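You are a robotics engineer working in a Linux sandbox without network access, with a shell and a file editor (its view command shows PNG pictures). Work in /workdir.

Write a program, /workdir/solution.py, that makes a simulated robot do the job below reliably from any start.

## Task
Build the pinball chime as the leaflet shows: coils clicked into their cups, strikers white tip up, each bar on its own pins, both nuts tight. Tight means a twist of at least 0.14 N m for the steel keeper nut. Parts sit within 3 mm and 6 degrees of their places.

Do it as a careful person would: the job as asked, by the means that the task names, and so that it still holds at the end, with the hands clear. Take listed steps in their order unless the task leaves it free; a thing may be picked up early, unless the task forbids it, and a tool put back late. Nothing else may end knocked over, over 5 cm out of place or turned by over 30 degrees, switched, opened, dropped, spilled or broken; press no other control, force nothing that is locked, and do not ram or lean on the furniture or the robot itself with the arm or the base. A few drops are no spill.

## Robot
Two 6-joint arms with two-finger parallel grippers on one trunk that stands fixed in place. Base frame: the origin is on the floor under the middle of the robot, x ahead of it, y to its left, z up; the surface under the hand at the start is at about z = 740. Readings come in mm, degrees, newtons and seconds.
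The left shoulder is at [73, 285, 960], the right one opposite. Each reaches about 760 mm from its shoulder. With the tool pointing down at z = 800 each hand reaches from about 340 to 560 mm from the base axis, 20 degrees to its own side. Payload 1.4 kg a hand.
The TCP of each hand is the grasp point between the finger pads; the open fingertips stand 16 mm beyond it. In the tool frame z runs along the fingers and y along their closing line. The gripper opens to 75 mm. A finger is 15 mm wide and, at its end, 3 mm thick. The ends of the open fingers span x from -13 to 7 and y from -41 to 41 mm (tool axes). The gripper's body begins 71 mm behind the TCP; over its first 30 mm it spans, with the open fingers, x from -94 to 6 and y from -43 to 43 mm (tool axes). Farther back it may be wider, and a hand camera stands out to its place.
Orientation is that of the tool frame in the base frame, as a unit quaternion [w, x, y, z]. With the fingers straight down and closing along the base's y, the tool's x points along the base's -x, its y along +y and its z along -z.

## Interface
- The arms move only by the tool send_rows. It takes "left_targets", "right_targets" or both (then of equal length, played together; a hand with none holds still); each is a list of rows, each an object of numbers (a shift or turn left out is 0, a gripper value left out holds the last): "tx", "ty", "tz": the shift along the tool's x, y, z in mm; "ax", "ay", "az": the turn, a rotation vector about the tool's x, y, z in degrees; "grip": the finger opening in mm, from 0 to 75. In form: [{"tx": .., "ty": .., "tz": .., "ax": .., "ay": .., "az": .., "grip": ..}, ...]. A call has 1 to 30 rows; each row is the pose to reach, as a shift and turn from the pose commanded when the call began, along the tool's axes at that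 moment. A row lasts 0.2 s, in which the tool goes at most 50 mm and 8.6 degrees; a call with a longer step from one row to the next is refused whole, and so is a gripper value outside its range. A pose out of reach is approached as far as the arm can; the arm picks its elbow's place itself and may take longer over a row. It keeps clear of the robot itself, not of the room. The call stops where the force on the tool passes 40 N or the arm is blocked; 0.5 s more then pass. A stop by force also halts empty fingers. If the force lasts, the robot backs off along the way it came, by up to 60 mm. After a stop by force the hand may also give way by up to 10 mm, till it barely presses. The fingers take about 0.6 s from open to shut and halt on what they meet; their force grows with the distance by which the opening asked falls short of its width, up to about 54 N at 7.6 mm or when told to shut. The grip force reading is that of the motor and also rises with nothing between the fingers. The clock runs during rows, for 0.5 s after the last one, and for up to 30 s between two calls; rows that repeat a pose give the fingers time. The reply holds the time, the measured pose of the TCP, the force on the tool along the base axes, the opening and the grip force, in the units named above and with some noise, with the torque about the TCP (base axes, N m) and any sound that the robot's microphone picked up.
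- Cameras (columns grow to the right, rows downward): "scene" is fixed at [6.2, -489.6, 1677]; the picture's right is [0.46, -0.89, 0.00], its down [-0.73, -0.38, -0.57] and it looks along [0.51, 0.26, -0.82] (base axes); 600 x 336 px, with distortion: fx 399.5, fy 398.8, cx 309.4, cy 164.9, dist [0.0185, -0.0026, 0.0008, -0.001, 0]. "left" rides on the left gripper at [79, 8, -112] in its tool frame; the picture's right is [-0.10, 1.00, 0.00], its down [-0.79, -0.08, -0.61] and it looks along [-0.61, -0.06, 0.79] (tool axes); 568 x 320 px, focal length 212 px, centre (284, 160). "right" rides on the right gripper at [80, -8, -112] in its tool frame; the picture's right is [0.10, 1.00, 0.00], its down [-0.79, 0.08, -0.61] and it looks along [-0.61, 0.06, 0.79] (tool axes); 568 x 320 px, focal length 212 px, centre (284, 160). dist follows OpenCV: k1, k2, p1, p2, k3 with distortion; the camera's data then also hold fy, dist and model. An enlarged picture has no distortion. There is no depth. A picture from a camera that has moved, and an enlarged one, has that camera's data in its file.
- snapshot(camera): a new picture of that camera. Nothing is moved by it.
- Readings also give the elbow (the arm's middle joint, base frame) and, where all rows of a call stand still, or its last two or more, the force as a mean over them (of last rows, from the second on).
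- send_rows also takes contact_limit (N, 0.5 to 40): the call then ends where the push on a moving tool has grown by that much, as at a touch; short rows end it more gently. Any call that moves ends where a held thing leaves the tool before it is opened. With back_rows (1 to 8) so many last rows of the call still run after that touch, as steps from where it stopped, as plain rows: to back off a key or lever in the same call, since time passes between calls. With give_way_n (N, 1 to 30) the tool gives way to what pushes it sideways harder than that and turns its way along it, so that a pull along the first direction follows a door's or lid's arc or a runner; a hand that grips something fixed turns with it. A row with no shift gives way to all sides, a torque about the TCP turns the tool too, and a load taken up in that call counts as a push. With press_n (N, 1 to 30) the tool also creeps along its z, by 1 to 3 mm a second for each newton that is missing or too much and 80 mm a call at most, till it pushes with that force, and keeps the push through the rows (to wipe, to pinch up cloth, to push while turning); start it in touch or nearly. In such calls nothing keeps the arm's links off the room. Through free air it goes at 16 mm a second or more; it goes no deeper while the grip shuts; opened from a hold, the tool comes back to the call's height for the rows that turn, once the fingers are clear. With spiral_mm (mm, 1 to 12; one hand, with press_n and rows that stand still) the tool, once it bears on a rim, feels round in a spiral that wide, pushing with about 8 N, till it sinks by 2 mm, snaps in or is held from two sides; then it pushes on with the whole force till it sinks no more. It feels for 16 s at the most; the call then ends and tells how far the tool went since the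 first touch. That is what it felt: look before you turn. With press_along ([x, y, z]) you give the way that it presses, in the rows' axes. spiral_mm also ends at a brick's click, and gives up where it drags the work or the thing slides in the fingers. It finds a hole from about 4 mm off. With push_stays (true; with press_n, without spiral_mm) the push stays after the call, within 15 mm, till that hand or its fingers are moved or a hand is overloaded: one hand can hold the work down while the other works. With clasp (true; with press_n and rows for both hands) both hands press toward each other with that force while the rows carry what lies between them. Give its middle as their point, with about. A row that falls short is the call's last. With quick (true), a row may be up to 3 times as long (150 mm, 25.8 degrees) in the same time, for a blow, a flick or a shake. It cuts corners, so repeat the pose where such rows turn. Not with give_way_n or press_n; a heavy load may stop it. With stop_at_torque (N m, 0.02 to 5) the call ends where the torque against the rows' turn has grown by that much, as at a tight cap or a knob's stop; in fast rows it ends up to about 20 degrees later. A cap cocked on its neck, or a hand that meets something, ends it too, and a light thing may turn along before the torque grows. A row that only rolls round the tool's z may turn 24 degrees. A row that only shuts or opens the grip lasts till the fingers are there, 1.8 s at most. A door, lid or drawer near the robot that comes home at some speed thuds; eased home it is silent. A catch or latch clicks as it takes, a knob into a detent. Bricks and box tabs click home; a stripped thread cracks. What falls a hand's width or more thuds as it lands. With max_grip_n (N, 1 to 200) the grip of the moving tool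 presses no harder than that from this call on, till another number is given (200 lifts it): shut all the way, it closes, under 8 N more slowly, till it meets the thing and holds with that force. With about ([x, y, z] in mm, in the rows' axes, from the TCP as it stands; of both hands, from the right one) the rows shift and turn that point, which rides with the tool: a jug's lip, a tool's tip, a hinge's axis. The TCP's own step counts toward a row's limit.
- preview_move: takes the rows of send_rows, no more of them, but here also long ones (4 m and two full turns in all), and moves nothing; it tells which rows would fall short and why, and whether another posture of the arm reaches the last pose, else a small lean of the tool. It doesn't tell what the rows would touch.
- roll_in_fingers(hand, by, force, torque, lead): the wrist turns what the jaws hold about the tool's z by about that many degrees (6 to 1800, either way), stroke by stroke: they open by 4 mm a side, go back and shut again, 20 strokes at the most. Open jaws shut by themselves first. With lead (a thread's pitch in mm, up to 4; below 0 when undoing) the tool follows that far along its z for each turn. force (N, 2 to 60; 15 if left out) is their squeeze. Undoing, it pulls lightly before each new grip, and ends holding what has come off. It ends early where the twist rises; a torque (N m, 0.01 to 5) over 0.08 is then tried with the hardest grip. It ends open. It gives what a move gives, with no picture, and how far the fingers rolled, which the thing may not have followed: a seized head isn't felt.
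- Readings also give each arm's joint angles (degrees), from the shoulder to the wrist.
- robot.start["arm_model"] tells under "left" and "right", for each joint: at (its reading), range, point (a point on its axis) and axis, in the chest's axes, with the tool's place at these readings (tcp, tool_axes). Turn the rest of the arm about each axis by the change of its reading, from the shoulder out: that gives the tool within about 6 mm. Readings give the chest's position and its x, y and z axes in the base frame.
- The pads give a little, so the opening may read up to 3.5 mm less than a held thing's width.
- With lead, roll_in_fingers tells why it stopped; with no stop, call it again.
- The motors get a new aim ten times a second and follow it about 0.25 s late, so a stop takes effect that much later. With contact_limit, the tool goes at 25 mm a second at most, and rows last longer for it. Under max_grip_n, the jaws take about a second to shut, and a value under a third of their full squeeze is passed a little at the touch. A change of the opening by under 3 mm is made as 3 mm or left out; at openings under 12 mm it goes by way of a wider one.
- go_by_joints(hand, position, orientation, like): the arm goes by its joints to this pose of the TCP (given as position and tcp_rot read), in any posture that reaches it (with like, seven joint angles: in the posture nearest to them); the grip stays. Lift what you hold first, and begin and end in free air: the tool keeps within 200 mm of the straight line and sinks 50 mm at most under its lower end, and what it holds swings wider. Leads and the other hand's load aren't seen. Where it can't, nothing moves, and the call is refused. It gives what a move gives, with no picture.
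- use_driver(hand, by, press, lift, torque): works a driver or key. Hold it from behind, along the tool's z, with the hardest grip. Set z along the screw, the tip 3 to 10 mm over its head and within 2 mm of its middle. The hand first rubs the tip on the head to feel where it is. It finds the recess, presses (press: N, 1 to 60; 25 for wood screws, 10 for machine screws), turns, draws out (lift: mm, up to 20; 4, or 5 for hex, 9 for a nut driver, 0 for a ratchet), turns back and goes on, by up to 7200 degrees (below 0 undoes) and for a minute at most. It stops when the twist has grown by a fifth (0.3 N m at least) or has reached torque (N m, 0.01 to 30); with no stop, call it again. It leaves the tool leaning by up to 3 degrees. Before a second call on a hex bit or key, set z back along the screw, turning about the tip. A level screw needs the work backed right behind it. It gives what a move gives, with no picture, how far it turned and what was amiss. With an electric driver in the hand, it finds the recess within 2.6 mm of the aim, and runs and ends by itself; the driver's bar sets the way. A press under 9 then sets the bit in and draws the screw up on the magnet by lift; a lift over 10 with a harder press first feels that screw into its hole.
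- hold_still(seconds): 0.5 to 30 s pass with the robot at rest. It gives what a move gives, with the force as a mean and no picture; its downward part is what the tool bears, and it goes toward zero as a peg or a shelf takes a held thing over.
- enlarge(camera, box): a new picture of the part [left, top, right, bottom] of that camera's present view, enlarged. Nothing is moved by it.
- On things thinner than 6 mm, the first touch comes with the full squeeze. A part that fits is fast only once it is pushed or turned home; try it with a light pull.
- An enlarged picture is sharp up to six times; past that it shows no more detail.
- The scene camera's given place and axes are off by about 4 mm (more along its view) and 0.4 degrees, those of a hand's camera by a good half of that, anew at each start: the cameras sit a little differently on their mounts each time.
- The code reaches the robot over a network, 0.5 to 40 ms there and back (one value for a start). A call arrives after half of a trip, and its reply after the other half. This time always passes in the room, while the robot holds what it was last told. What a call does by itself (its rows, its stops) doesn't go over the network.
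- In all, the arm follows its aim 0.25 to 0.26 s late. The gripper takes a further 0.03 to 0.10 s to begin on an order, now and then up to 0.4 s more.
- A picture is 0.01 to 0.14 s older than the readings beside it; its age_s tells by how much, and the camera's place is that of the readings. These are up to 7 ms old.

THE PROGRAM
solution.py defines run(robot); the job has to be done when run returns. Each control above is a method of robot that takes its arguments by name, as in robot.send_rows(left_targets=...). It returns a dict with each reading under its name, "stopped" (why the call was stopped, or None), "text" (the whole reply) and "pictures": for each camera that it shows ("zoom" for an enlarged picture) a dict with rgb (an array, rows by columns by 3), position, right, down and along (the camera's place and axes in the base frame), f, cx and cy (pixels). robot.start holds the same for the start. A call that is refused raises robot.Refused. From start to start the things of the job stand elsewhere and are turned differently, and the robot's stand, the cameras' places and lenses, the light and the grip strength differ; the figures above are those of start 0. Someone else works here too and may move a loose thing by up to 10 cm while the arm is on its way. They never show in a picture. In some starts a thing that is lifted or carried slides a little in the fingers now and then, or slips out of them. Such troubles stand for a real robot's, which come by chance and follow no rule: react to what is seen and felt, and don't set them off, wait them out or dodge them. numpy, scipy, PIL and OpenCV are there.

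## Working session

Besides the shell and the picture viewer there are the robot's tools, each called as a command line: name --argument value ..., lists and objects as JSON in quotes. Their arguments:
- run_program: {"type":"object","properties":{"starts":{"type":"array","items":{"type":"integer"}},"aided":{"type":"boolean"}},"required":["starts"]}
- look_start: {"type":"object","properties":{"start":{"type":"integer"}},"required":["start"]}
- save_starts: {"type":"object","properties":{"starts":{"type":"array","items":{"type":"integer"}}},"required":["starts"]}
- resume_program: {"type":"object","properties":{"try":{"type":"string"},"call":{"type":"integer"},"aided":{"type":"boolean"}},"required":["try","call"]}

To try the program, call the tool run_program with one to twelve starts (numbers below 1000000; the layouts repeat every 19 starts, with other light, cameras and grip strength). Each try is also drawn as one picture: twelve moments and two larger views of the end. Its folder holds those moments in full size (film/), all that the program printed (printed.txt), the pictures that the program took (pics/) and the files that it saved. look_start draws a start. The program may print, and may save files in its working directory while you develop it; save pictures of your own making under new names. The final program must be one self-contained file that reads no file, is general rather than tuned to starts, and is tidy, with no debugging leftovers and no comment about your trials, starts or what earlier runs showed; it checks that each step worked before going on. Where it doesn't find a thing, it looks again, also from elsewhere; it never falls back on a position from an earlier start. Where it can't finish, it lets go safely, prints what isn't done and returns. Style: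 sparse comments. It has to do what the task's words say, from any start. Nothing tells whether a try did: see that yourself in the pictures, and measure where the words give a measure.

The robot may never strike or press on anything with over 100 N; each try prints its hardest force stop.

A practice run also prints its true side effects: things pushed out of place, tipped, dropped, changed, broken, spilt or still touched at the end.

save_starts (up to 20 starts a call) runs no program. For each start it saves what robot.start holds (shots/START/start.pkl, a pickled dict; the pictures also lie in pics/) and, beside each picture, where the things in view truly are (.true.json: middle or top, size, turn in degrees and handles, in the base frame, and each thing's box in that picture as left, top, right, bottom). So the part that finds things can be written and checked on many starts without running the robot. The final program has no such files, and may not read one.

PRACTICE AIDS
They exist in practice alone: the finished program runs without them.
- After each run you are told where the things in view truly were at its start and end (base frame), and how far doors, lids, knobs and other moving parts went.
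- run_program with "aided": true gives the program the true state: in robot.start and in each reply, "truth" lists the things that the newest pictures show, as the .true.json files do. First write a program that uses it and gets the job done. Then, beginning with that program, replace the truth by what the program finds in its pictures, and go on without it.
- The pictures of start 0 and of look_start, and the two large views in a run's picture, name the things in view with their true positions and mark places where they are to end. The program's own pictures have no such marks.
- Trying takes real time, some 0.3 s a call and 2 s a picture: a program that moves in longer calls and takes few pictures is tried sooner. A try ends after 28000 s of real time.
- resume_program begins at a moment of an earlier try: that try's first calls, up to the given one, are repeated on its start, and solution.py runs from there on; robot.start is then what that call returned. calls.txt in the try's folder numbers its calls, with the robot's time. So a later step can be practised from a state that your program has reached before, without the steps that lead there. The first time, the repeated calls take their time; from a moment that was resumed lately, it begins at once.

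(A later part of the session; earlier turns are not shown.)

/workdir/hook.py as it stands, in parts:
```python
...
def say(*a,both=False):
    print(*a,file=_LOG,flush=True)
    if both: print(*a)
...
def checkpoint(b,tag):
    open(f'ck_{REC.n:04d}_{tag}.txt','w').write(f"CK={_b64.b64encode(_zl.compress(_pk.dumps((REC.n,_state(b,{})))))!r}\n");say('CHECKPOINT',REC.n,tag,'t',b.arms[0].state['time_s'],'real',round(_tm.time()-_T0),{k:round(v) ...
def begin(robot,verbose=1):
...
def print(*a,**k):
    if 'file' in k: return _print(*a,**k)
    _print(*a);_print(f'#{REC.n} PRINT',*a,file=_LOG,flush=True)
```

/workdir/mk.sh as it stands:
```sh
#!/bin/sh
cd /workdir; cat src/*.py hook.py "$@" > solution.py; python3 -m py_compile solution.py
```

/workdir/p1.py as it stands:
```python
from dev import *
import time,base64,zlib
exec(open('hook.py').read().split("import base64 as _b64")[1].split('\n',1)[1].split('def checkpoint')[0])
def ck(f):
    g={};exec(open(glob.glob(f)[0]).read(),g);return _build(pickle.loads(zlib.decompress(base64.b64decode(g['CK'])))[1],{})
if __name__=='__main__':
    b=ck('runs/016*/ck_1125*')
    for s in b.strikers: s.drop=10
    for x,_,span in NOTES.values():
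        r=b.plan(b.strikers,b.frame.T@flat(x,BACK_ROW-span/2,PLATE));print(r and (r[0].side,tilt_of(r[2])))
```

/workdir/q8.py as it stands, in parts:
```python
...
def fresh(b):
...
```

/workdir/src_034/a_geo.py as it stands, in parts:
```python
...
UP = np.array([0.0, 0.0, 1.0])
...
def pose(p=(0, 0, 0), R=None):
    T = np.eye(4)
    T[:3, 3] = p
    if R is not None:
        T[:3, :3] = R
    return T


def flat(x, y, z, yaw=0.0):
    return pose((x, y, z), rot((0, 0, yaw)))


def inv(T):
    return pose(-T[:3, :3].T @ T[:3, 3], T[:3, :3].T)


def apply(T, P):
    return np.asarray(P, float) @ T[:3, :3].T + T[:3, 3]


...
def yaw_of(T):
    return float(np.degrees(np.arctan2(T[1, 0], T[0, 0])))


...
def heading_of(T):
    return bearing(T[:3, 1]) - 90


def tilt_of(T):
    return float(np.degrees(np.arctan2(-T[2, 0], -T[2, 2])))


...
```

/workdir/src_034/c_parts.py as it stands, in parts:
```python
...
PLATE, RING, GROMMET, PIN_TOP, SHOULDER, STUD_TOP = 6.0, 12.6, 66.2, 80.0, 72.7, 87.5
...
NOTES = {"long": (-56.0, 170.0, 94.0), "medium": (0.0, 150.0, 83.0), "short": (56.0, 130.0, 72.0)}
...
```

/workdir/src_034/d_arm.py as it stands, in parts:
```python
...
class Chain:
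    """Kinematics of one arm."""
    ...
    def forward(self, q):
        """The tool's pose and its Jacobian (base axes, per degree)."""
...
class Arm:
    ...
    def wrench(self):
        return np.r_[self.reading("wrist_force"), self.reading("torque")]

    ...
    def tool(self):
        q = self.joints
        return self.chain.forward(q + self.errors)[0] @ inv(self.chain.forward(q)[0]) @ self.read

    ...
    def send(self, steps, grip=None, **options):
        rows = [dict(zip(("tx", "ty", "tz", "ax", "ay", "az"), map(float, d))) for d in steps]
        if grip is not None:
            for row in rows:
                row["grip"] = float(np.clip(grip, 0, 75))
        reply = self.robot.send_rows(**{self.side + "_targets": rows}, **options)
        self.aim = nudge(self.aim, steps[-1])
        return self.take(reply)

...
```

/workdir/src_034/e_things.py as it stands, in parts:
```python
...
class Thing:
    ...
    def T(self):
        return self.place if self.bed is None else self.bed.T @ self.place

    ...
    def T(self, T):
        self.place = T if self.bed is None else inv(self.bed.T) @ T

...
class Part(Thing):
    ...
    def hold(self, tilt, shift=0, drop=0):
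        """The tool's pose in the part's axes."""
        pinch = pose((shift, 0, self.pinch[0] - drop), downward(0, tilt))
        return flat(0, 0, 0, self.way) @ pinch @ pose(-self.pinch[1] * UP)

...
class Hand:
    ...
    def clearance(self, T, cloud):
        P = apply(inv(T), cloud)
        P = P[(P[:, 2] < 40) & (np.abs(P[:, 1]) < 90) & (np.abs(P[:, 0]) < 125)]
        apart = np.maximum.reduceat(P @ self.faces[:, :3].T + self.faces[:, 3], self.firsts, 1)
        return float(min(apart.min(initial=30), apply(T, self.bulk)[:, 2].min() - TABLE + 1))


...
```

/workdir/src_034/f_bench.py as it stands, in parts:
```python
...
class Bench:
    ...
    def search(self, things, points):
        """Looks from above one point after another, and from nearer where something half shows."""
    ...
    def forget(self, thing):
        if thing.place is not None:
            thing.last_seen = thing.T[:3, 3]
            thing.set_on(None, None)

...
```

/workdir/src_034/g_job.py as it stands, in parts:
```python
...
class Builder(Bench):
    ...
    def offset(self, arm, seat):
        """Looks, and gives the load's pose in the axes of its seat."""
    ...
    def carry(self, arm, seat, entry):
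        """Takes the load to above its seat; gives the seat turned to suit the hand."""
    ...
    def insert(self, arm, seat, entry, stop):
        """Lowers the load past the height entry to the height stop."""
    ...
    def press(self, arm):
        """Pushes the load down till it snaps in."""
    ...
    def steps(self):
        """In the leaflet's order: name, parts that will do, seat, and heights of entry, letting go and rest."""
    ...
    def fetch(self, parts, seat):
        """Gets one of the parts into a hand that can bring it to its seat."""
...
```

resume_program --try "034_start139" --call 73 --aided true

```text
start 139: the program ran to its end; ended at 175 s after 88 calls; force stops 0; side effects: ch coil0 is still touched; ch frame is still touched; picture: runs/035_start139/film.png
truly, at the start (base frame, mm): chime frame middle [493.0, 93.0, 784.0], turned -83.0 degrees; chime striker middle [547.0, -97.0, 773.0], turned -81.0 degrees; long chime bar middle [568.0, 355.0, 756.0], turned -55.0 degrees; chime striker middle [557.0, -158.0, 773.0], turned -81.0 degrees; medium chime bar middle [492.0, 463.0, 756.0], turned -55.0 degrees; chime striker middle [566.0, -219.0, 773.0], turned -81.0 degrees; short chime bar middle [530.0, 409.0, 756.0], turned -55.0 degrees; red keeper strip middle [329.0, 250.0, 756.0], turned -81.0 degrees; chime coil middle [614.0, -84.0, 781.0], turned -81.0 degrees; chime coil middle [624.0, -148.0, 781.0], turned -81.0 degrees; chime coil middle [634.0, -211.0, 781.0], turned -81.0 degrees; steel keeper nut middle [487.0, -134.0, 768.0], turned -81.0 degrees; steel keeper nut middle [498.0, -203.0, 768.0], turned -81.0 degrees; keeper rest middle [329.0, 250.0, 747.0], turned 9.0 degrees; chime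 bar rest middle [530.0, 409.0, 747.0], turned -55.0 degrees; chime parts block middle [557.0, -158.0, 750.0], turned -81.0 degrees
truly, at the end (base frame, mm): chime frame middle [493.0, 93.0, 784.0], turned -84.0 degrees; chime striker middle [547.0, -97.0, 773.0], turned -81.0 degrees; long chime bar middle [568.0, 355.0, 756.0], turned -55.0 degrees; chime striker middle [557.0, -158.0, 773.0], turned -81.0 degrees; medium chime bar middle [492.0, 463.0, 756.0], turned -55.0 degrees; chime striker middle [566.0, -219.0, 773.0], turned -81.0 degrees; short chime bar middle [530.0, 409.0, 756.0], turned -55.0 degrees; red keeper strip middle [329.0, 250.0, 756.0], turned -81.0 degrees; chime coil middle [480.0, 148.0, 768.0], turned -33.0 degrees; chime coil middle [624.0, -148.0, 781.0], turned -81.0 degrees; chime coil middle [634.0, -211.0, 781.0], turned -81.0 degrees; steel keeper nut middle [487.0, -134.0, 768.0], turned -81.0 degrees; steel keeper nut middle [498.0, -203.0, 768.0], turned -81.0 degrees; keeper rest middle [329.0, 250.0, 747.0], turned 9.0 degrees; chime bar rest middle [530.0, 409.0, 747.0], turned -55.0 degrees; chime leaflet middle [794.0, 169.0, 873.0], turned -78.0 degrees
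```

View /workdir/tmp/v.png

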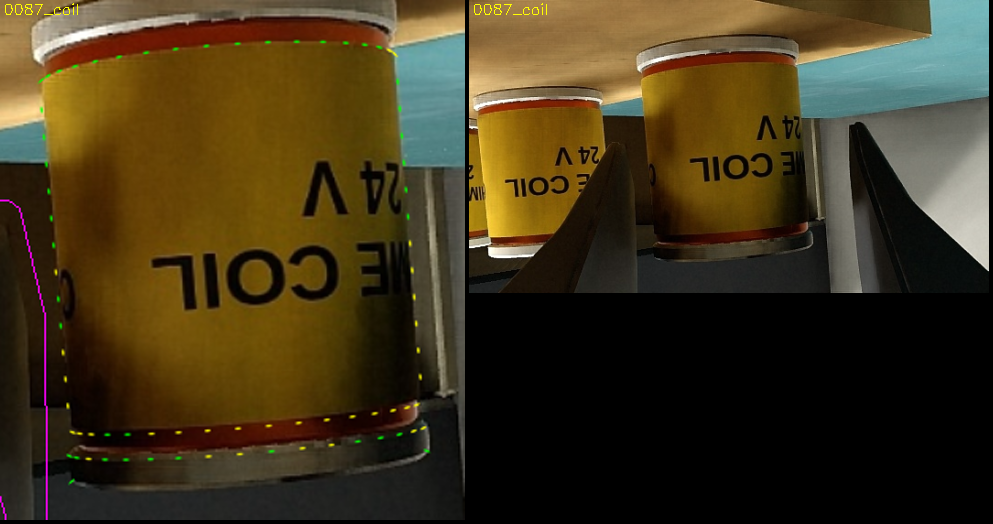

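```bash
cd /workdir; sed 's/  */ /g; s/array//g' runs/035_start139/log.txt | grep "send_rows" | tail -15 | sed 's/send_rows//' | cut -c1-215; echo; for f in runs/03[14]_*/log.txt; do echo -n "${f:5:12} "; grep "snap'" $f | sed 's/.*send_rows \(.\).*F=\[\([^]]*\)\].*gf=\([0-9.]*\).*/\1(\2)g\3/' | tr -d ' ' | tr '\n' ' '; echo; done
```

```text
 #116 t=127.9  l 22r [ -97.7 -312.8 124.1 7.6 -11.2 42.5 60. ] p=[391.2, -10.0, 866.7] F=[-0.2, -0.1, 1.0] M=[-0.01, 0.04, -0.01] w=60.5 gf=0.0 q=[42.8, 38.5, 0.0, 78.2, 47.4, 89.6, 2.1] 
 #120 t=132.7  l 15r [33.8 -6.9 46.9 -0.5 0.4 -0.1 45. ] p=[371.5, -2.0, 811.9] F=[0.2, -0.1, 1.1] M=[0.0, 0.0, 0.01] w=45.4 gf=0.1 q=[44.0, 38.9, 0.0, 90.8, 35.0, 90.6, 3.6] 
 #124 t=136.9  l 13r [ 9.2 -2. 35.7 0.2 -0.4 0.2 45. ] p=[370.9, -4.2, 775.7] F=[0.6, 0.3, 0.6] M=[0.02, 0.01, 0.05] w=45.4 gf=0.1 q=[44.2, 42.8, 0.0, 93.2, 28.3, 90.4, 3.3] 
 #128 t=140.3  l 9r [ 0.6 -0.4 1. 0. 0.1 0.1] p=[369.7, -3.8, 774.1] F=[-0.2, 0.6, 0.6] M=[0.02, 0.0, 0.0] w=45.4 gf=0.0 q=[44.3, 42.6, 0.0, 94.1, 27.5, 90.6, 3.7] 
 #132 t=142.8  l 4r [0. 0. 0. 0. 0. 0. 0.] p=[370.0, -3.9, 773.8] F=[0.2, 0.4, 0.5] M=[-0.01, -0.02, 0.03] w=31.0 gf=50.3 q=[44.3, 42.9, 0.0, 93.5, 28.0, 90.5, 3.4] 
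 #136 t=145.6  l 6r [ -7.4 -0.1 -27. 0. -0. -0. ] p=[366.6, -0.8, 792.5] F=[-0.8, 0.6, -1.9] M=[-0.01, -0.02, -0.04] w=31.0 gf=50.4 q=[44.3, 40.7, 0.0, 92.5, 32.3, 90.5, 3.5] 
 #137 t=148.2  l 10r [-22. -0.4 -80. 0. 0. 0. ] p=[368.1, -1.4, 875.7] F=[-0.1, 0.9, -1.6] M=[-0.02, 0.0, 0.0] w=31.0 gf=51.0 q=[44.2, 34.2, 0.0, 83.1, 48.2, 90.5, 3.4] 
 #138 t=152.1  l 17r [-12.5 187.1 11.9 -5.6 0.3 -21. ] p=[501.4, 127.8, 871.2] F=[3.7, -0.5, -0.6] M=[0.0, 0.0, -0.01] w=31.0 gf=51.2 q=[21.1, 44.9, 0.0, 66.1, 54.6, 90.1, 2.2] 
 #142 t=158.2  l 16r [41.9 6.5 63.1 -0.4 -1.4 -0.1] p=[480.0, 141.6, 801.5] F=[-0.1, -0.6, -0.1] M=[0.0, 0.03, -0.04] w=31.0 gf=50.4 q=[20.6, 42.6, 0.0, 87.0, 34.5, 90.3, 1.6] 
 #146 t=161.7  l 9r [ 4.1 -1.1 12.4 -0. 0.1 -0.3] p=[479.6, 141.0, 788.3] F=[-1.3, 0.0, -0.1] M=[0.04, 0.0, 0.01] w=31.0 gf=50.3 q=[20.6, 43.8, 0.0, 88.2, 32.0, 90.2, 1.9] 
 #150 t=163.9  l 3r [ 1.3 0. 4.3 -0. -0. -0. ] p=[479.4, 140.4, 783.4] F=[-0.6, 0.5, -1.6] M=[0.02, -0.01, -0.02] w=31.0 gf=50.1 q=[20.7, 44.4, 0.0, 88.3, 31.5, 90.2, 2.0] 
 #154 t=167.5  l 10r [1.1 0. 3.8 0. 0. 0. ] p=[479.8, 141.3, 781.1] F=[-3.2, 0.9, 0.2] M=[-0.12, -0.29, 0.07] w=31.0 gf=51.0 q=[20.8, 44.7, 0.0, 88.4, 31.1, 90.8, 2.6] 
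 #158 t=169.4  l 1r [0.1 0. 0.5 0. 0. 0. ] p=[479.7, 141.3, 781.0] F=[-1.9, 0.7, 0.4] M=[-0.1, -0.27, 0.08] w=31.0 gf=50.3 q=[20.8, 44.7, 0.0, 88.4, 31.1, 90.8, 2.6] 
 #159 t=171.9  l 10r [21.5 0.3 35.4 -0.1 2.4 -0. ] p=[480.3, 141.5, 777.3] F=[-5.3, 0.5, 17.0] M=[0.05, -0.94, 0.17] w=31.0 gf=50.4 q=[20.9, 45.0, 0.0, 88.8, 30.2, 91.3, 3.0] 
 #160 t=173.2  l 4r [ 5.2 0.1 8.2 -0. 0.6 -0. ] p=[480.0, 141.2, 776.0] F=[-6.4, 0.6, 19.8] M=[-0.07, -1.01, 0.2] w=31.0 gf=50.5 q=[20.9, 45.0, 0.0, 89.1, 29.7, 91.3, 3.1] 

031_start100 l(-2.1,0.3,17.8)g50.9 l(-1.1,1.1,16.9)g51.0 r(-4.0,-3.2,16.0)g50.6 
031_start101 l(-1.7,1.8,13.8)g50.5 l(-1.9,1.0,14.8)g50.2 r(-4.0,-2.9,18.1)g51.1 
031_start105 r(-5.9,-5.8,20.3)g57.7 r(-2.9,-3.5,15.6)g58.0 r(-2.1,-2.6,18.7)g58.4 
031_start108 l(-4.5,2.0,17.7)g53.7 l(-4.6,1.7,20.0)g54.2 r(-2.1,-2.0,16.2)g54.2 
031_start110 l(-4.1,2.3,17.9)g54.2 r(-2.5,-0.6,20.2)g53.3 r(-3.1,-1.1,16.5)g53.9 
031_start111 r(-3.2,-4.2,16.7)g54.0 r(-5.2,-4.5,15.3)g54.1 r(-6.1,-4.9,21.3)g53.9 
031_start112 l(-5.2,2.9,19.3)g59.6 l(-6.1,2.6,19.1)g60.1 r(-6.3,-5.3,15.7)g59.5 
031_start113 r(-2.6,-2.5,16.4)g50.2 r(-3.1,-4.4,15.3)g49.7 r(-2.2,-2.5,17.7)g50.0 
031_start95/ r(-3.4,-0.1,15.8)g54.5 r(-5.1,-1.4,15.4)g53.9 r(-1.9,-0.5,16.2)g53.9 
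031_start96/ r(-5.9,-5.5,16.1)g50.9 r(-1.7,-1.6,19.8)g51.6 r(-3.1,-2.8,15.8)g50.5 
031_start97/ l(-2.6,1.2,15.3)g57.0 l(-1.9,1.4,15.1)g56.5 r(-6.0,-4.1,20.8)g57.5 
031_start98/ l(-1.3,2.3,14.6)g52.5 l(-3.1,1.5,18.3)g52.3 r(-4.2,-3.5,20.6)g53.0 
034_start133 r(-4.1,-1.3,19.1)g53.8 r(-5.6,-0.6,15.5)g53.9 r(-3.4,-0.9,14.9)g53.9 
034_start135 l(-1.9,1.1,17.2)g56.7 l(-2.6,1.2,15.5)g56.8 r(-3.4,-3.0,16.9)g57.4 
034_start136 l(-5.8,1.4,22.7)g52.5 l(-2.4,1.8,15.1)g53.3 r(-4.8,-3.5,21.6)g52.9 
034_start137 l(-4.1,2.1,15.7)g53.8 l(-3.1,1.3,14.8)g53.7 r(-1.9,-2.3,15.0)g53.8 
034_start139 
034_start140 l(-3.3,1.3,19.0)g58.7 l(-5.8,3.5,14.7)g58.7 r(-3.9,-1.6,19.8)g59.1 
034_start142 r(-0.9,-2.6,16.2)g56.0 r(-4.5,-4.3,15.8)g56.1 r(-5.5,-5.7,16.8)g56.4 
034_start145 r(-1.3,0.2,16.8)g59.6 r(1.5,1.4,15.4)g59.2 r(-2.2,-0.3,20.0)g58.7 
034_start147 l(-3.8,1.1,19.3)g58.7 l(-3.6,2.1,19.9)g58.1 r(-5.1,-5.1,15.9)g58.8 
034_start149 r(-2.6,-2.5,15.6)g53.8 r(-2.6,-2.1,17.8)g54.1 r(-3.7,-2.0,20.6)g52.8 
034_start150 l(-6.2,2.3,20.1)g59.7 l(-5.1,4.2,18.2)g60.0 r(-4.3,-2.3,19.7)g60.6 
034_start151 r(-0.6,-0.3,16.3)g50.5 r(-2.4,-1.8,16.9)g50.0 r(-2.2,-3.2,14.8)g49.9 
```

```bash
cd /workdir; sed -n '140,160p' runs/034_start139/calls.txt | cut -c1-200; cat > e17.py <<'E'
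def run(robot):
    b=begin(robot,1)
    name,parts,seat,*h=next(b.steps())
    arm=b.fetch(parts,seat);seat=b.carry(arm,seat,h[0]);b.insert(arm,seat,h[0],h[1]);b._seat=seat;checkpoint(b,'inserted')
    REC.verbose=2
    old=arm.steer
    def st(*a,**k):
        r=old(*a,**k)
        if arm.wrench[2]>18: b.offset(arm,seat)
        return r
    arm.steer=st
    try: b.press(arm)
    except Failed as e: print(e)
E
./mk.sh runs/034_start139/ck_0073* e17.py
```

```text
140 162.0 s hold_still
141 162.0 s enlarge
142 162.0 s snapshot
143 164.6 s send_rows
144 165.6 s hold_still
145 165.6 s enlarge
146 165.7 s snapshot
147 166.5 s send_rows
148 169.0 s send_rows
149 170.3 s send_rows
150 171.6 s send_rows
151 174.1 s send_rows
152 176.7 s send_rows
153 178.0 s send_rows
154 179.3 s send_rows
155 180.6 s send_rows
156 181.9 s send_rows
157 184.8 s send_rows
158 187.4 s send_rows
159 189.7 s send_rows
160 190.7 s hold_still
```

resume_program --try "034_start139" --call 73 --aided true

```text
start 139: the program ran to its end; ended at 181 s after 94 calls; force stops 0; side effects: ch coil0 is still touched; picture: runs/036_start139/film.png
truly, at the start (base frame, mm): chime frame middle [493.0, 93.0, 784.0], turned -83.0 degrees; chime striker middle [547.0, -97.0, 773.0], turned -81.0 degrees; long chime bar middle [568.0, 355.0, 756.0], turned -55.0 degrees; chime striker middle [557.0, -158.0, 773.0], turned -81.0 degrees; medium chime bar middle [492.0, 463.0, 756.0], turned -55.0 degrees; chime striker middle [566.0, -219.0, 773.0], turned -81.0 degrees; short chime bar middle [530.0, 409.0, 756.0], turned -55.0 degrees; red keeper strip middle [329.0, 250.0, 756.0], turned -81.0 degrees; chime coil middle [614.0, -84.0, 781.0], turned -81.0 degrees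; chime coil middle [624.0, -148.0, 781.0], turned -81.0 degrees; chime coil middle [634.0, -211.0, 781.0], turned -81.0 degrees; steel keeper nut middle [487.0, -134.0, 768.0], turned -81.0 degrees; steel keeper nut middle [498.0, -203.0, 768.0], turned -81.0 degrees; keeper rest middle [329.0, 250.0, 747.0], turned 9.0 degrees; chime bar rest middle [530.0, 409.0, 747.0], turned -55.0 degrees; chime parts block middle [557.0, -158.0, 750.0], turned -81.0 degrees
truly, at the end (base frame, mm): chime frame middle [493.0, 93.0, 784.0], turned -83.0 degrees; chime striker middle [547.0, -97.0, 773.0], turned -81.0 degrees; long chime bar middle [568.0, 355.0, 756.0], turned -55.0 degrees; chime striker middle [557.0, -158.0, 773.0], turned -81.0 degrees; medium chime bar middle [492.0, 463.0, 756.0], turned -55.0 degrees; chime striker middle [566.0, -219.0, 773.0], turned -81.0 degrees; short chime bar middle [530.0, 409.0, 756.0], turned -55.0 degrees; red keeper strip middle [329.0, 250.0, 756.0], turned -81.0 degrees; chime coil middle [480.0, 148.0, 766.0], turned -25.0 degrees; chime coil middle [624.0, -148.0, 781.0], turned -81.0 degrees; chime coil middle [634.0, -211.0, 781.0], turned -81.0 degrees; steel keeper nut middle [487.0, -134.0, 768.0], turned -81.0 degrees; steel keeper nut middle [498.0, -203.0, 768.0], turned -81.0 degrees; keeper rest middle [329.0, 250.0, 747.0], turned 9.0 degrees; chime bar rest middle [530.0, 409.0, 747.0], turned -55.0 degrees; chime leaflet middle [794.0, 169.0, 873.0], turned -78.0 degrees
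```

```bash
cd /workdir; sed 's/  */ /g; s/array//g' runs/036_start139/log.txt | awk '/CHECKPOINT/,0' | grep -v "hold_st\|sees\| load" | sed 's/send_rows//; s/ q=.*\]//' | cut -c1-170
```

```text
 #166 t=179.2  l 10r [21.2 2.2 35.7 -0.5 2.3 -0.1] p=[480.8, 139.5, 775.4] F=[-2.2, 1.2, 13.6] M=[-0.13, 0.28, -0.03] w=31.0 gf=51.1
 #167 t=181.1  l 7r [-19.8 -1.9 -36.5 0.5 -2.3 0.1] p=[481.3, 140.0, 779.0] F=[-0.7, 1.0, -1.8] M=[0.06, 0.07, 0.03] w=31.0 gf=50.4 
```

```bash
cd /workdir; cat > e17.py <<'E'
def setup(robot):
    b=begin(robot,1);REC.n=147
    arm=b.arms[0];arm.state.update({k:v for k,v in robot.start.items() if k!='pictures'});arm.aim=arm.read
    name,parts,seat,*h=next(b.steps());p=parts[0];b.forget(p)
    b.frame.T=flat(479.44,89.53,739.84,-84.77)
    arm.load=p;site=b.frame.T@seat
    seat=seat@flat(0,0,0,heading_of(arm.tool)-yaw_of(site))
    arm.held=inv(p.hold(12));T=arm.tool@arm.held
    b.frame.T=pose(T[:3,3]-site[:3,3]-2.3*UP)@b.frame.T
    b.offset(arm,seat);b.offset(arm,seat);REC.verbose=2
    return b,arm,seat
def run(robot):
    b,arm,seat=setup(robot)
    old=arm.steer
    def st(*a,**k):
        r=old(*a,**k);b.offset(arm,seat);say('TR',[(t['centre'],t['tilt']) for t in REC.truth if 'coil' in t['name'] and t['centre'][1]>100])
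        return r
    arm.steer=st
    try: b.press(arm)
    except Failed as e: print(e)
E
./mk.sh runs/034_start139/ck_0073* e17.py
```

```text
(no output)
```

resume_program --try "034_start139" --call 147 --aided true

```text
start 139: the program ran to its end; ended at 200 s after 47 calls; force stops 0; side effects: ch coil0 is still touched; ch frame is still touched; picture: runs/037_start139/film.png
truly, at the start (base frame, mm): chime frame middle [493.0, 93.0, 784.0], turned -83.0 degrees; chime striker middle [547.0, -97.0, 773.0], turned -81.0 degrees; long chime bar middle [568.0, 355.0, 756.0], turned -55.0 degrees; chime striker middle [557.0, -158.0, 773.0], turned -81.0 degrees; medium chime bar middle [492.0, 463.0, 756.0], turned -55.0 degrees; chime striker middle [566.0, -219.0, 773.0], turned -81.0 degrees; short chime bar middle [530.0, 409.0, 756.0], turned -55.0 degrees; red keeper strip middle [329.0, 250.0, 756.0], turned -81.0 degrees; chime coil middle [614.0, -84.0, 781.0], turned -81.0 degrees; chime coil middle [624.0, -148.0, 781.0], turned -81.0 degrees; chime coil middle [634.0, -211.0, 781.0], turned -81.0 degrees; steel keeper nut middle [487.0, -134.0, 768.0], turned -81.0 degrees; steel keeper nut middle [498.0, -203.0, 768.0], turned -81.0 degrees; keeper rest middle [329.0, 250.0, 747.0], turned 9.0 degrees; chime bar rest middle [530.0, 409.0, 747.0], turned -55.0 degrees; chime parts block middle [557.0, -158.0, 750.0], turned -81.0 degrees
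truly, at the end (base frame, mm): chime frame middle [494.0, 93.0, 784.0], turned -84.0 degrees; chime striker middle [547.0, -97.0, 773.0], turned -81.0 degrees; long chime bar middle [568.0, 355.0, 756.0], turned -55.0 degrees; chime striker middle [557.0, -158.0, 773.0], turned -81.0 degrees; medium chime bar middle [492.0, 463.0, 756.0], turned -55.0 degrees; chime striker middle [566.0, -219.0, 773.0], turned -81.0 degrees; short chime bar middle [530.0, 409.0, 756.0], turned -55.0 degrees; red keeper strip middle [329.0, 250.0, 756.0], turned -81.0 degrees; chime coil middle [480.0, 148.0, 769.0], turned -34.0 degrees; chime coil middle [624.0, -148.0, 781.0], turned -81.0 degrees; chime coil middle [634.0, -211.0, 781.0], turned -81.0 degrees; steel keeper nut middle [487.0, -134.0, 768.0], turned -81.0 degrees; steel keeper nut middle [498.0, -203.0, 768.0], turned -81.0 degrees; keeper rest middle [329.0, 250.0, 747.0], turned 9.0 degrees; chime bar rest middle [530.0, 409.0, 747.0], turned -55.0 degrees; chime leaflet middle [794.0, 169.0, 873.0], turned -78.0 degrees
the coil did not snap in
```

```bash
cd /workdir; sed 's/  */ /g; s/array//g' runs/037_start139/log.txt | grep -v "hold_st\|sees\| load" | sed 's/send_rows//; s/ q=.*\]//; s/ F \[.*//' | cut -c1-170
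```

```text
 #148 TRUTH chime striker [ 557. -158. 773.] -81.0 0
 #148 TRUTH chime striker [ 566. -219. 773.] -81.0 0
 #148 TRUTH chime coil [ 624. -148. 781.] -81.0 0
 #148 TRUTH chime coil [ 634. -211. 781.] -81.0 0
 #148 TRUTH steel keeper nut [ 498. -203. 768.] -81.0 0
 #150 OFFSET [-0.08 0.16 2.72 0.15 -0. 0.3 ]
 #153 OFFSET [ 0.05 0.12 2.64 0.18 -0.04 0.3 ]
 #154 t=171.3  l 10r [20.4 0.9 35.8 -0.2 2.2 -0. ] p=[480.0, 141.5, 777.7] F=[-5.9, 1.0, 16.3] M=[-0.09, -0.89, 0.15] w=31.0 gf=50.8 
 #157 OFFSET [ 0.6 0.56 2.05 0.7 -0.33 0.84]
TR [([480.0, 148.0, 769.0], 1)]
 #158 t=173.8  l 4r [ 5. 0.2 8.3 -0. 0.5 -0. ] p=[480.2, 142.0, 776.6] F=[-8.6, 2.4, 18.2] M=[-0.12, -1.06, 0.2] w=31.0 gf=50.9 
 #161 OFFSET [ 0.52 0.54 2. 0.69 -0.24 0.85]
TR [([480.0, 148.0, 768.0], 1)]
 #162 t=176.3  l 4r [ 5.1 0.2 8.3 -0. 0.5 -0. ] p=[479.9, 141.7, 775.7] F=[-12.0, 3.5, 22.1] M=[-0.13, -1.44, 0.27] w=31.0 gf=51.1 
 #165 OFFSET [ 0.36 0.37 1.86 0.75 -0.18 1. ]
TR [([480.0, 148.0, 768.0], 1)]
 #166 t=180.0  l 10r [-28.2 -1.2 -53.7 0.3 -3.3 0. ] p=[480.6, 140.9, 782.0] F=[-1.3, -0.5, 1.4] M=[0.03, -0.15, 0.05] w=31.0 gf=50.7 
 #169 OFFSET [ 1.07 -0.05 3.13 0.55 -0.21 0.28]
TR [([480.0, 148.0, 770.0], 1)]
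 #170 t=183.6  l 10r [-18.3 -1.2 33.4 0.3 -5.8 -0.1] p=[481.8, 141.2, 779.0] F=[-10.0, 2.5, 16.0] M=[-0.03, -1.16, 0.27] w=31.0 gf=51.2 
 #173 OFFSET [ 1.19 0.14 2.68 1.01 -0.15 0.91]
TR [([481.0, 148.0, 769.0], 1)]
 #174 t=186.1  l 4r [-3.3 -0.2 7.8 0.1 -1.4 -0. ] p=[482.2, 141.3, 778.1] F=[-12.6, 3.4, 19.5] M=[-0.03, -1.05, 0.21] w=31.0 gf=51.1 
 #177 OFFSET [ 1.23 0.19 2.46 1.19 -0.22 1.03]
TR [([481.0, 148.0, 769.0], 1)]
 #178 t=188.5  l 4r [-3. -0.2 7.7 0.1 -1.4 -0. ] p=[482.6, 141.2, 777.4] F=[-16.3, 3.8, 23.1] M=[0.0, -1.47, 0.22] w=31.0 gf=51.4 
 #181 OFFSET [ 1.22 0.16 2.41 1.22 -0.19 1.1 ]
TR [([481.0, 148.0, 769.0], 1)]
 #182 t=191.0  l 4r [-2.7 -0.2 7.5 0.1 -1.4 -0. ] p=[482.8, 141.2, 776.6] F=[-16.6, 5.5, 26.2] M=[-0.02, -1.38, 0.29] w=31.0 gf=51.4 
 #185 OFFSET [ 1.17 0.17 2.34 1.25 -0.2 1.2 ]
TR [([481.0, 148.0, 769.0], 1)]
 #186 t=193.5  l 4r [-2.4 -0.2 7.4 0.1 -1.4 -0. ] p=[483.1, 140.9, 775.8] F=[-19.4, 5.9, 29.5] M=[-0.04, -1.31, 0.31] w=31.0 gf=51.3 
 #189 OFFSET [ 1.2 0.11 2.08 1.2 -0.25 1.28]
TR [([481.0, 148.0, 769.0], 1)]
 #190 t=197.6  l 12r [ 21. 1.8 -67.3 -0.6 11.2 0.3] p=[480.3, 141.0, 781.8] F=[2.7, -1.9, -1.0] M=[0.0, -0.25, -0.01] w=31.0 gf=50.7 
 #194 OFFSET [ 0.24 -0.37 2.27 0.31 -0.02 0.21]
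TR [([480.0, 148.0, 769.0], 0)]
#194 PRINT the coil did not snap in
```

```bash
cd /workdir; cat > tmp/c.py <<'E'
import sys;sys.path.insert(0,'/workdir')
from q8 import *
b=fresh(ck('runs/034_start139/ck_0073*'));a=b.arms[0]
q=np.array([20.9, 45.0, 88.8, 30.2, 91.3, 3.0]);T=a.chain.forward(q+a.errors)[0]
print(a.errors,heading_of(T),tilt_of(T))
p=b.coils[0];F=flat(479.44,89.53,739.84,-84.77);site=F@flat(-56,40-47,PLATE+2)
cloud=apply(F,b.frame.own.cloud())
for tilt in (8,12,16,20):
  r=[]
  for h in (-40,-30,-20,-10,0,10):
    tool=flat(*site[:3,3],h)@p.hold(tilt)
    r.append(round(p.hand.clearance(tool,cloud),1))
  print(tilt,r)
tool=flat(*site[:3,3],heading_of(T))@p.hold(12)
for x,y,z in ((-56,40,80),(-100,40,87.5),(0,40,80),(-56,40,66),(-56,-54,80)): print(apply(inv(tool)@F,(x,y,z)))
E
python3 tmp/c.py; ls runs/037_start139 runs/037_start139/film | head -40
```

```text
[ 0.06  0.41  0.44  2.66 -0.04 -2.3 ] -19.999918214708103 12.5125086205528
8 [-6.3, -1.9, 1.7, 4.3, 3.6, 3.9]
12 [-2.8, 2.0, 5.7, 7.8, 5.4, 7.6]
16 [0.9, 5.8, 7.5, 7.8, 7.6, 7.6]
20 [4.0, 7.4, 7.6, 7.4, 7.5, 7.5]
[-50.94  20.03 -33.18]
[-34.16  59.84 -44.41]
[-74.29 -30.62 -28.21]
[-48.03  20.03 -19.48]
[ 32.23 -20.03 -50.86]
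runs/037_start139:
calls.txt
film
film.png
log.txt
pics
printed.txt
solution.py
views

runs/037_start139/film:
00_66s.png
01_81s.png
02_86s.png
03_97s.png
04_103s.png
05_119s.png
06_128s.png
07_145s.png
08_155s.png
09_174s.png
10_184s.png
11_200s.png
```

View /workdir/runs/037_start139/film.png

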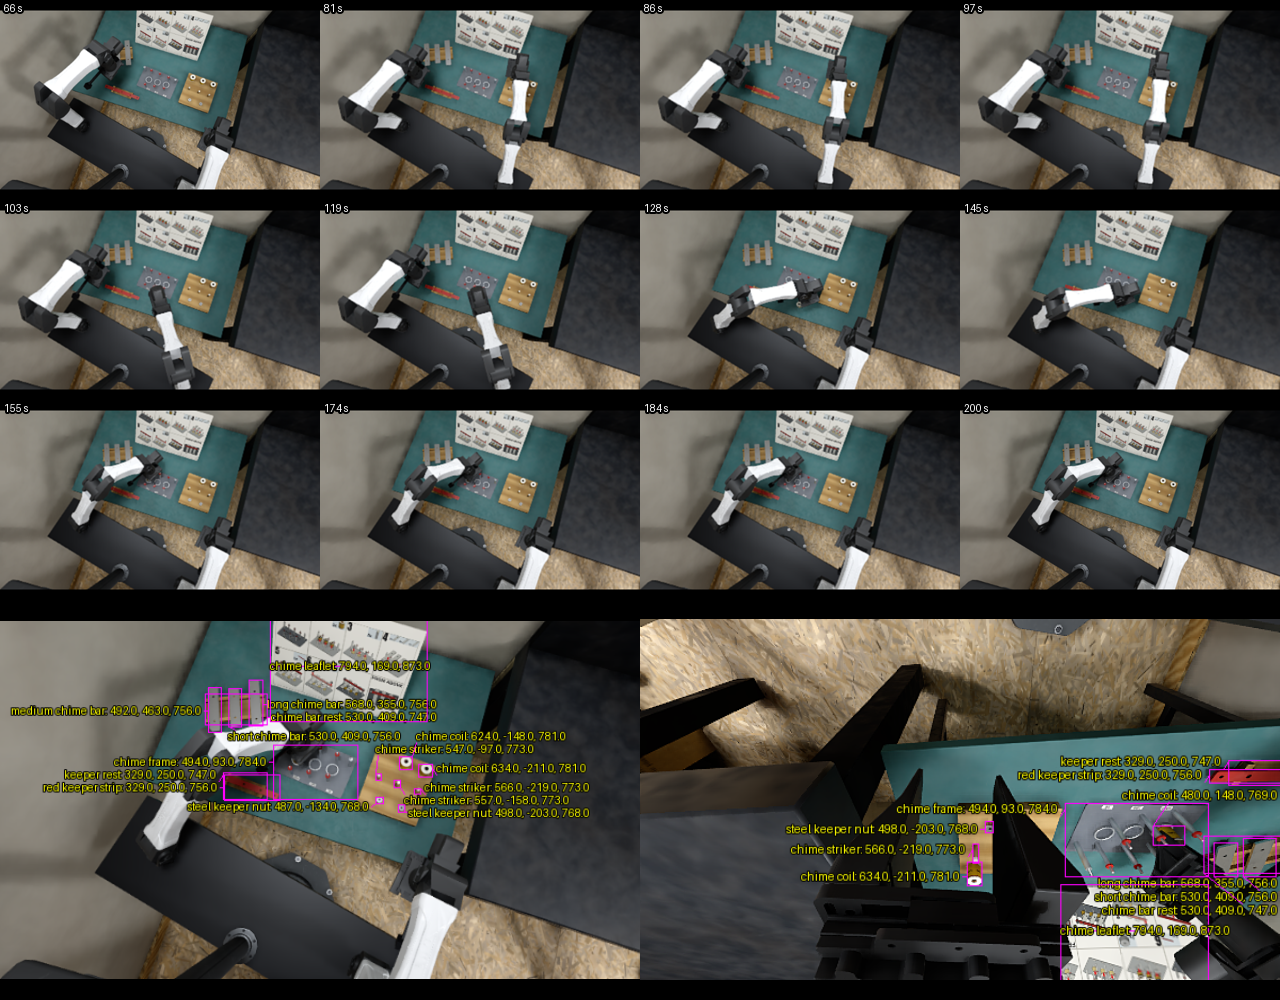

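```bash
cd /workdir; cat > tmp/c.py <<'E'
import sys,re;sys.path.insert(0,'/workdir')
from q8 import *
rows=[]
for run in sorted(glob.glob('runs/03[14]_*')+glob.glob('runs/028_*')):
    cks=sorted(glob.glob(run+'/ck_*coil*'));k=0
    for l in open(run+'/log.txt'):
        if "snap'" in l and k<len(cks):
            b=ck(cks[k]);k+=1;a=b.arms[' r ' in l[:40]]
            g=lambda n:np.array(eval(re.search(n+r'=(\[[^]]*\])',l).group(1)))
            T=a.chain.forward(g('q')[Chain.JOINTS]+a.errors)[0];p=b.fitted[-1]
            T=p.T@inv(a.held) if 1 else T
            P=apply(inv(T)@b.frame.T,[(x,y,79.5) for x,_,s in NOTES.values() for y in (40,40-s)]+[(x,40,87) for x in(-100,100)])
            P=P[(P[:,0]<0)&(np.abs(P[:,1])<45)&(np.abs(P[:,1])>11)]
            if not len(P): continue
            back=np.interp(P[:,2],(-60,-45,-12,16),(-94,-50,-26,-7));i=np.argmin(back-P[:,0])
            rows.append((back[i]-P[i,0],run[5:],a.side[0],round(tilt_of(T)),P[i].round(),round(1000*(g('M')@T[:3,1])/g('F')[2])))
for r in sorted(rows,key=lambda r:r[0])[:26]: print(round(r[0],1),*r[1:])
E
python3 tmp/c.py
```

```text
Traceback (most recent call last):
  File "/workdir/tmp/c.py", line 10, in <module>
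    T=a.chain.forward(g('q')[Chain.JOINTS]+a.errors)[0];p=b.fitted[-1]
                      ~^^^^^
  File "/workdir/tmp/c.py", line 9, in <lambda>
    g=lambda n:np.array(eval(re.search(n+r'=(\[[^]]*\])',l).group(1)))
                             ^^^^^^^^^^^^^^^^^^^^^^^^^^^^^^^^^^^^
AttributeError: 'NoneType' object has no attribute 'group'
```

```bash
cd /workdir; sed -i "s/    T=a.chain.forward(g('q').*errors)\[0\];p=b.fitted/    p=b.fitted/" tmp/c.py; python3 tmp/c.py
```

```text
8.9 034_start136 l 12 [-52.  17. -35.] -13
10.2 028_start84 l 13 [-54.  15. -36.] 15
10.4 028_start80 l 12 [-54.  15. -36.] 11
10.5 031_start105 r 16 [-51. -25. -32.] -44
10.7 028_start83 l 12 [-53. -12. -35.] 12
10.9 034_start147 l 12 [-54.  16. -35.] 6
10.9 028_start85 r 20 [-50. -22. -30.] 0
11.1 034_start133 r 20 [-49. -31. -29.] 9
11.2 028_start87 l 12 [-54.  15. -34.] 20
11.3 034_start135 l 12 [-53.  16. -34.] 18
11.4 028_start91 l 12 [-53.  15. -34.] 19
11.4 031_start110 l 12 [-54.  15. -34.] 7
11.5 031_start98 l 12 [-54.  16. -35.] 21
11.6 034_start150 l 13 [-54.  17. -34.] 1
11.8 031_start112 l 12 [-53.  16. -33.] 2
11.8 034_start140 l 12 [-54.  13. -34.] 14
11.8 031_start105 r 20 [-51. -19. -30.] 17
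11.9 031_start101 l 12 [-55.  12. -35.] 12
11.9 031_start97 l 13 [-54.  16. -34.] 9
12.1 028_start90 l 12 [-54.  15. -33.] 15
12.2 028_start85 r 20 [-52. -41. -31.] 17
12.6 034_start136 l 20 [-51.  19. -28.] 5
12.6 028_start88 r 20 [-55. -41. -35.] -1
12.9 031_start100 l 12 [-54.  13. -33.] 12
13.1 034_start133 r 20 [-51. -18. -29.] -11
13.3 034_start137 l 20 [-51.  18. -28.] 14
```

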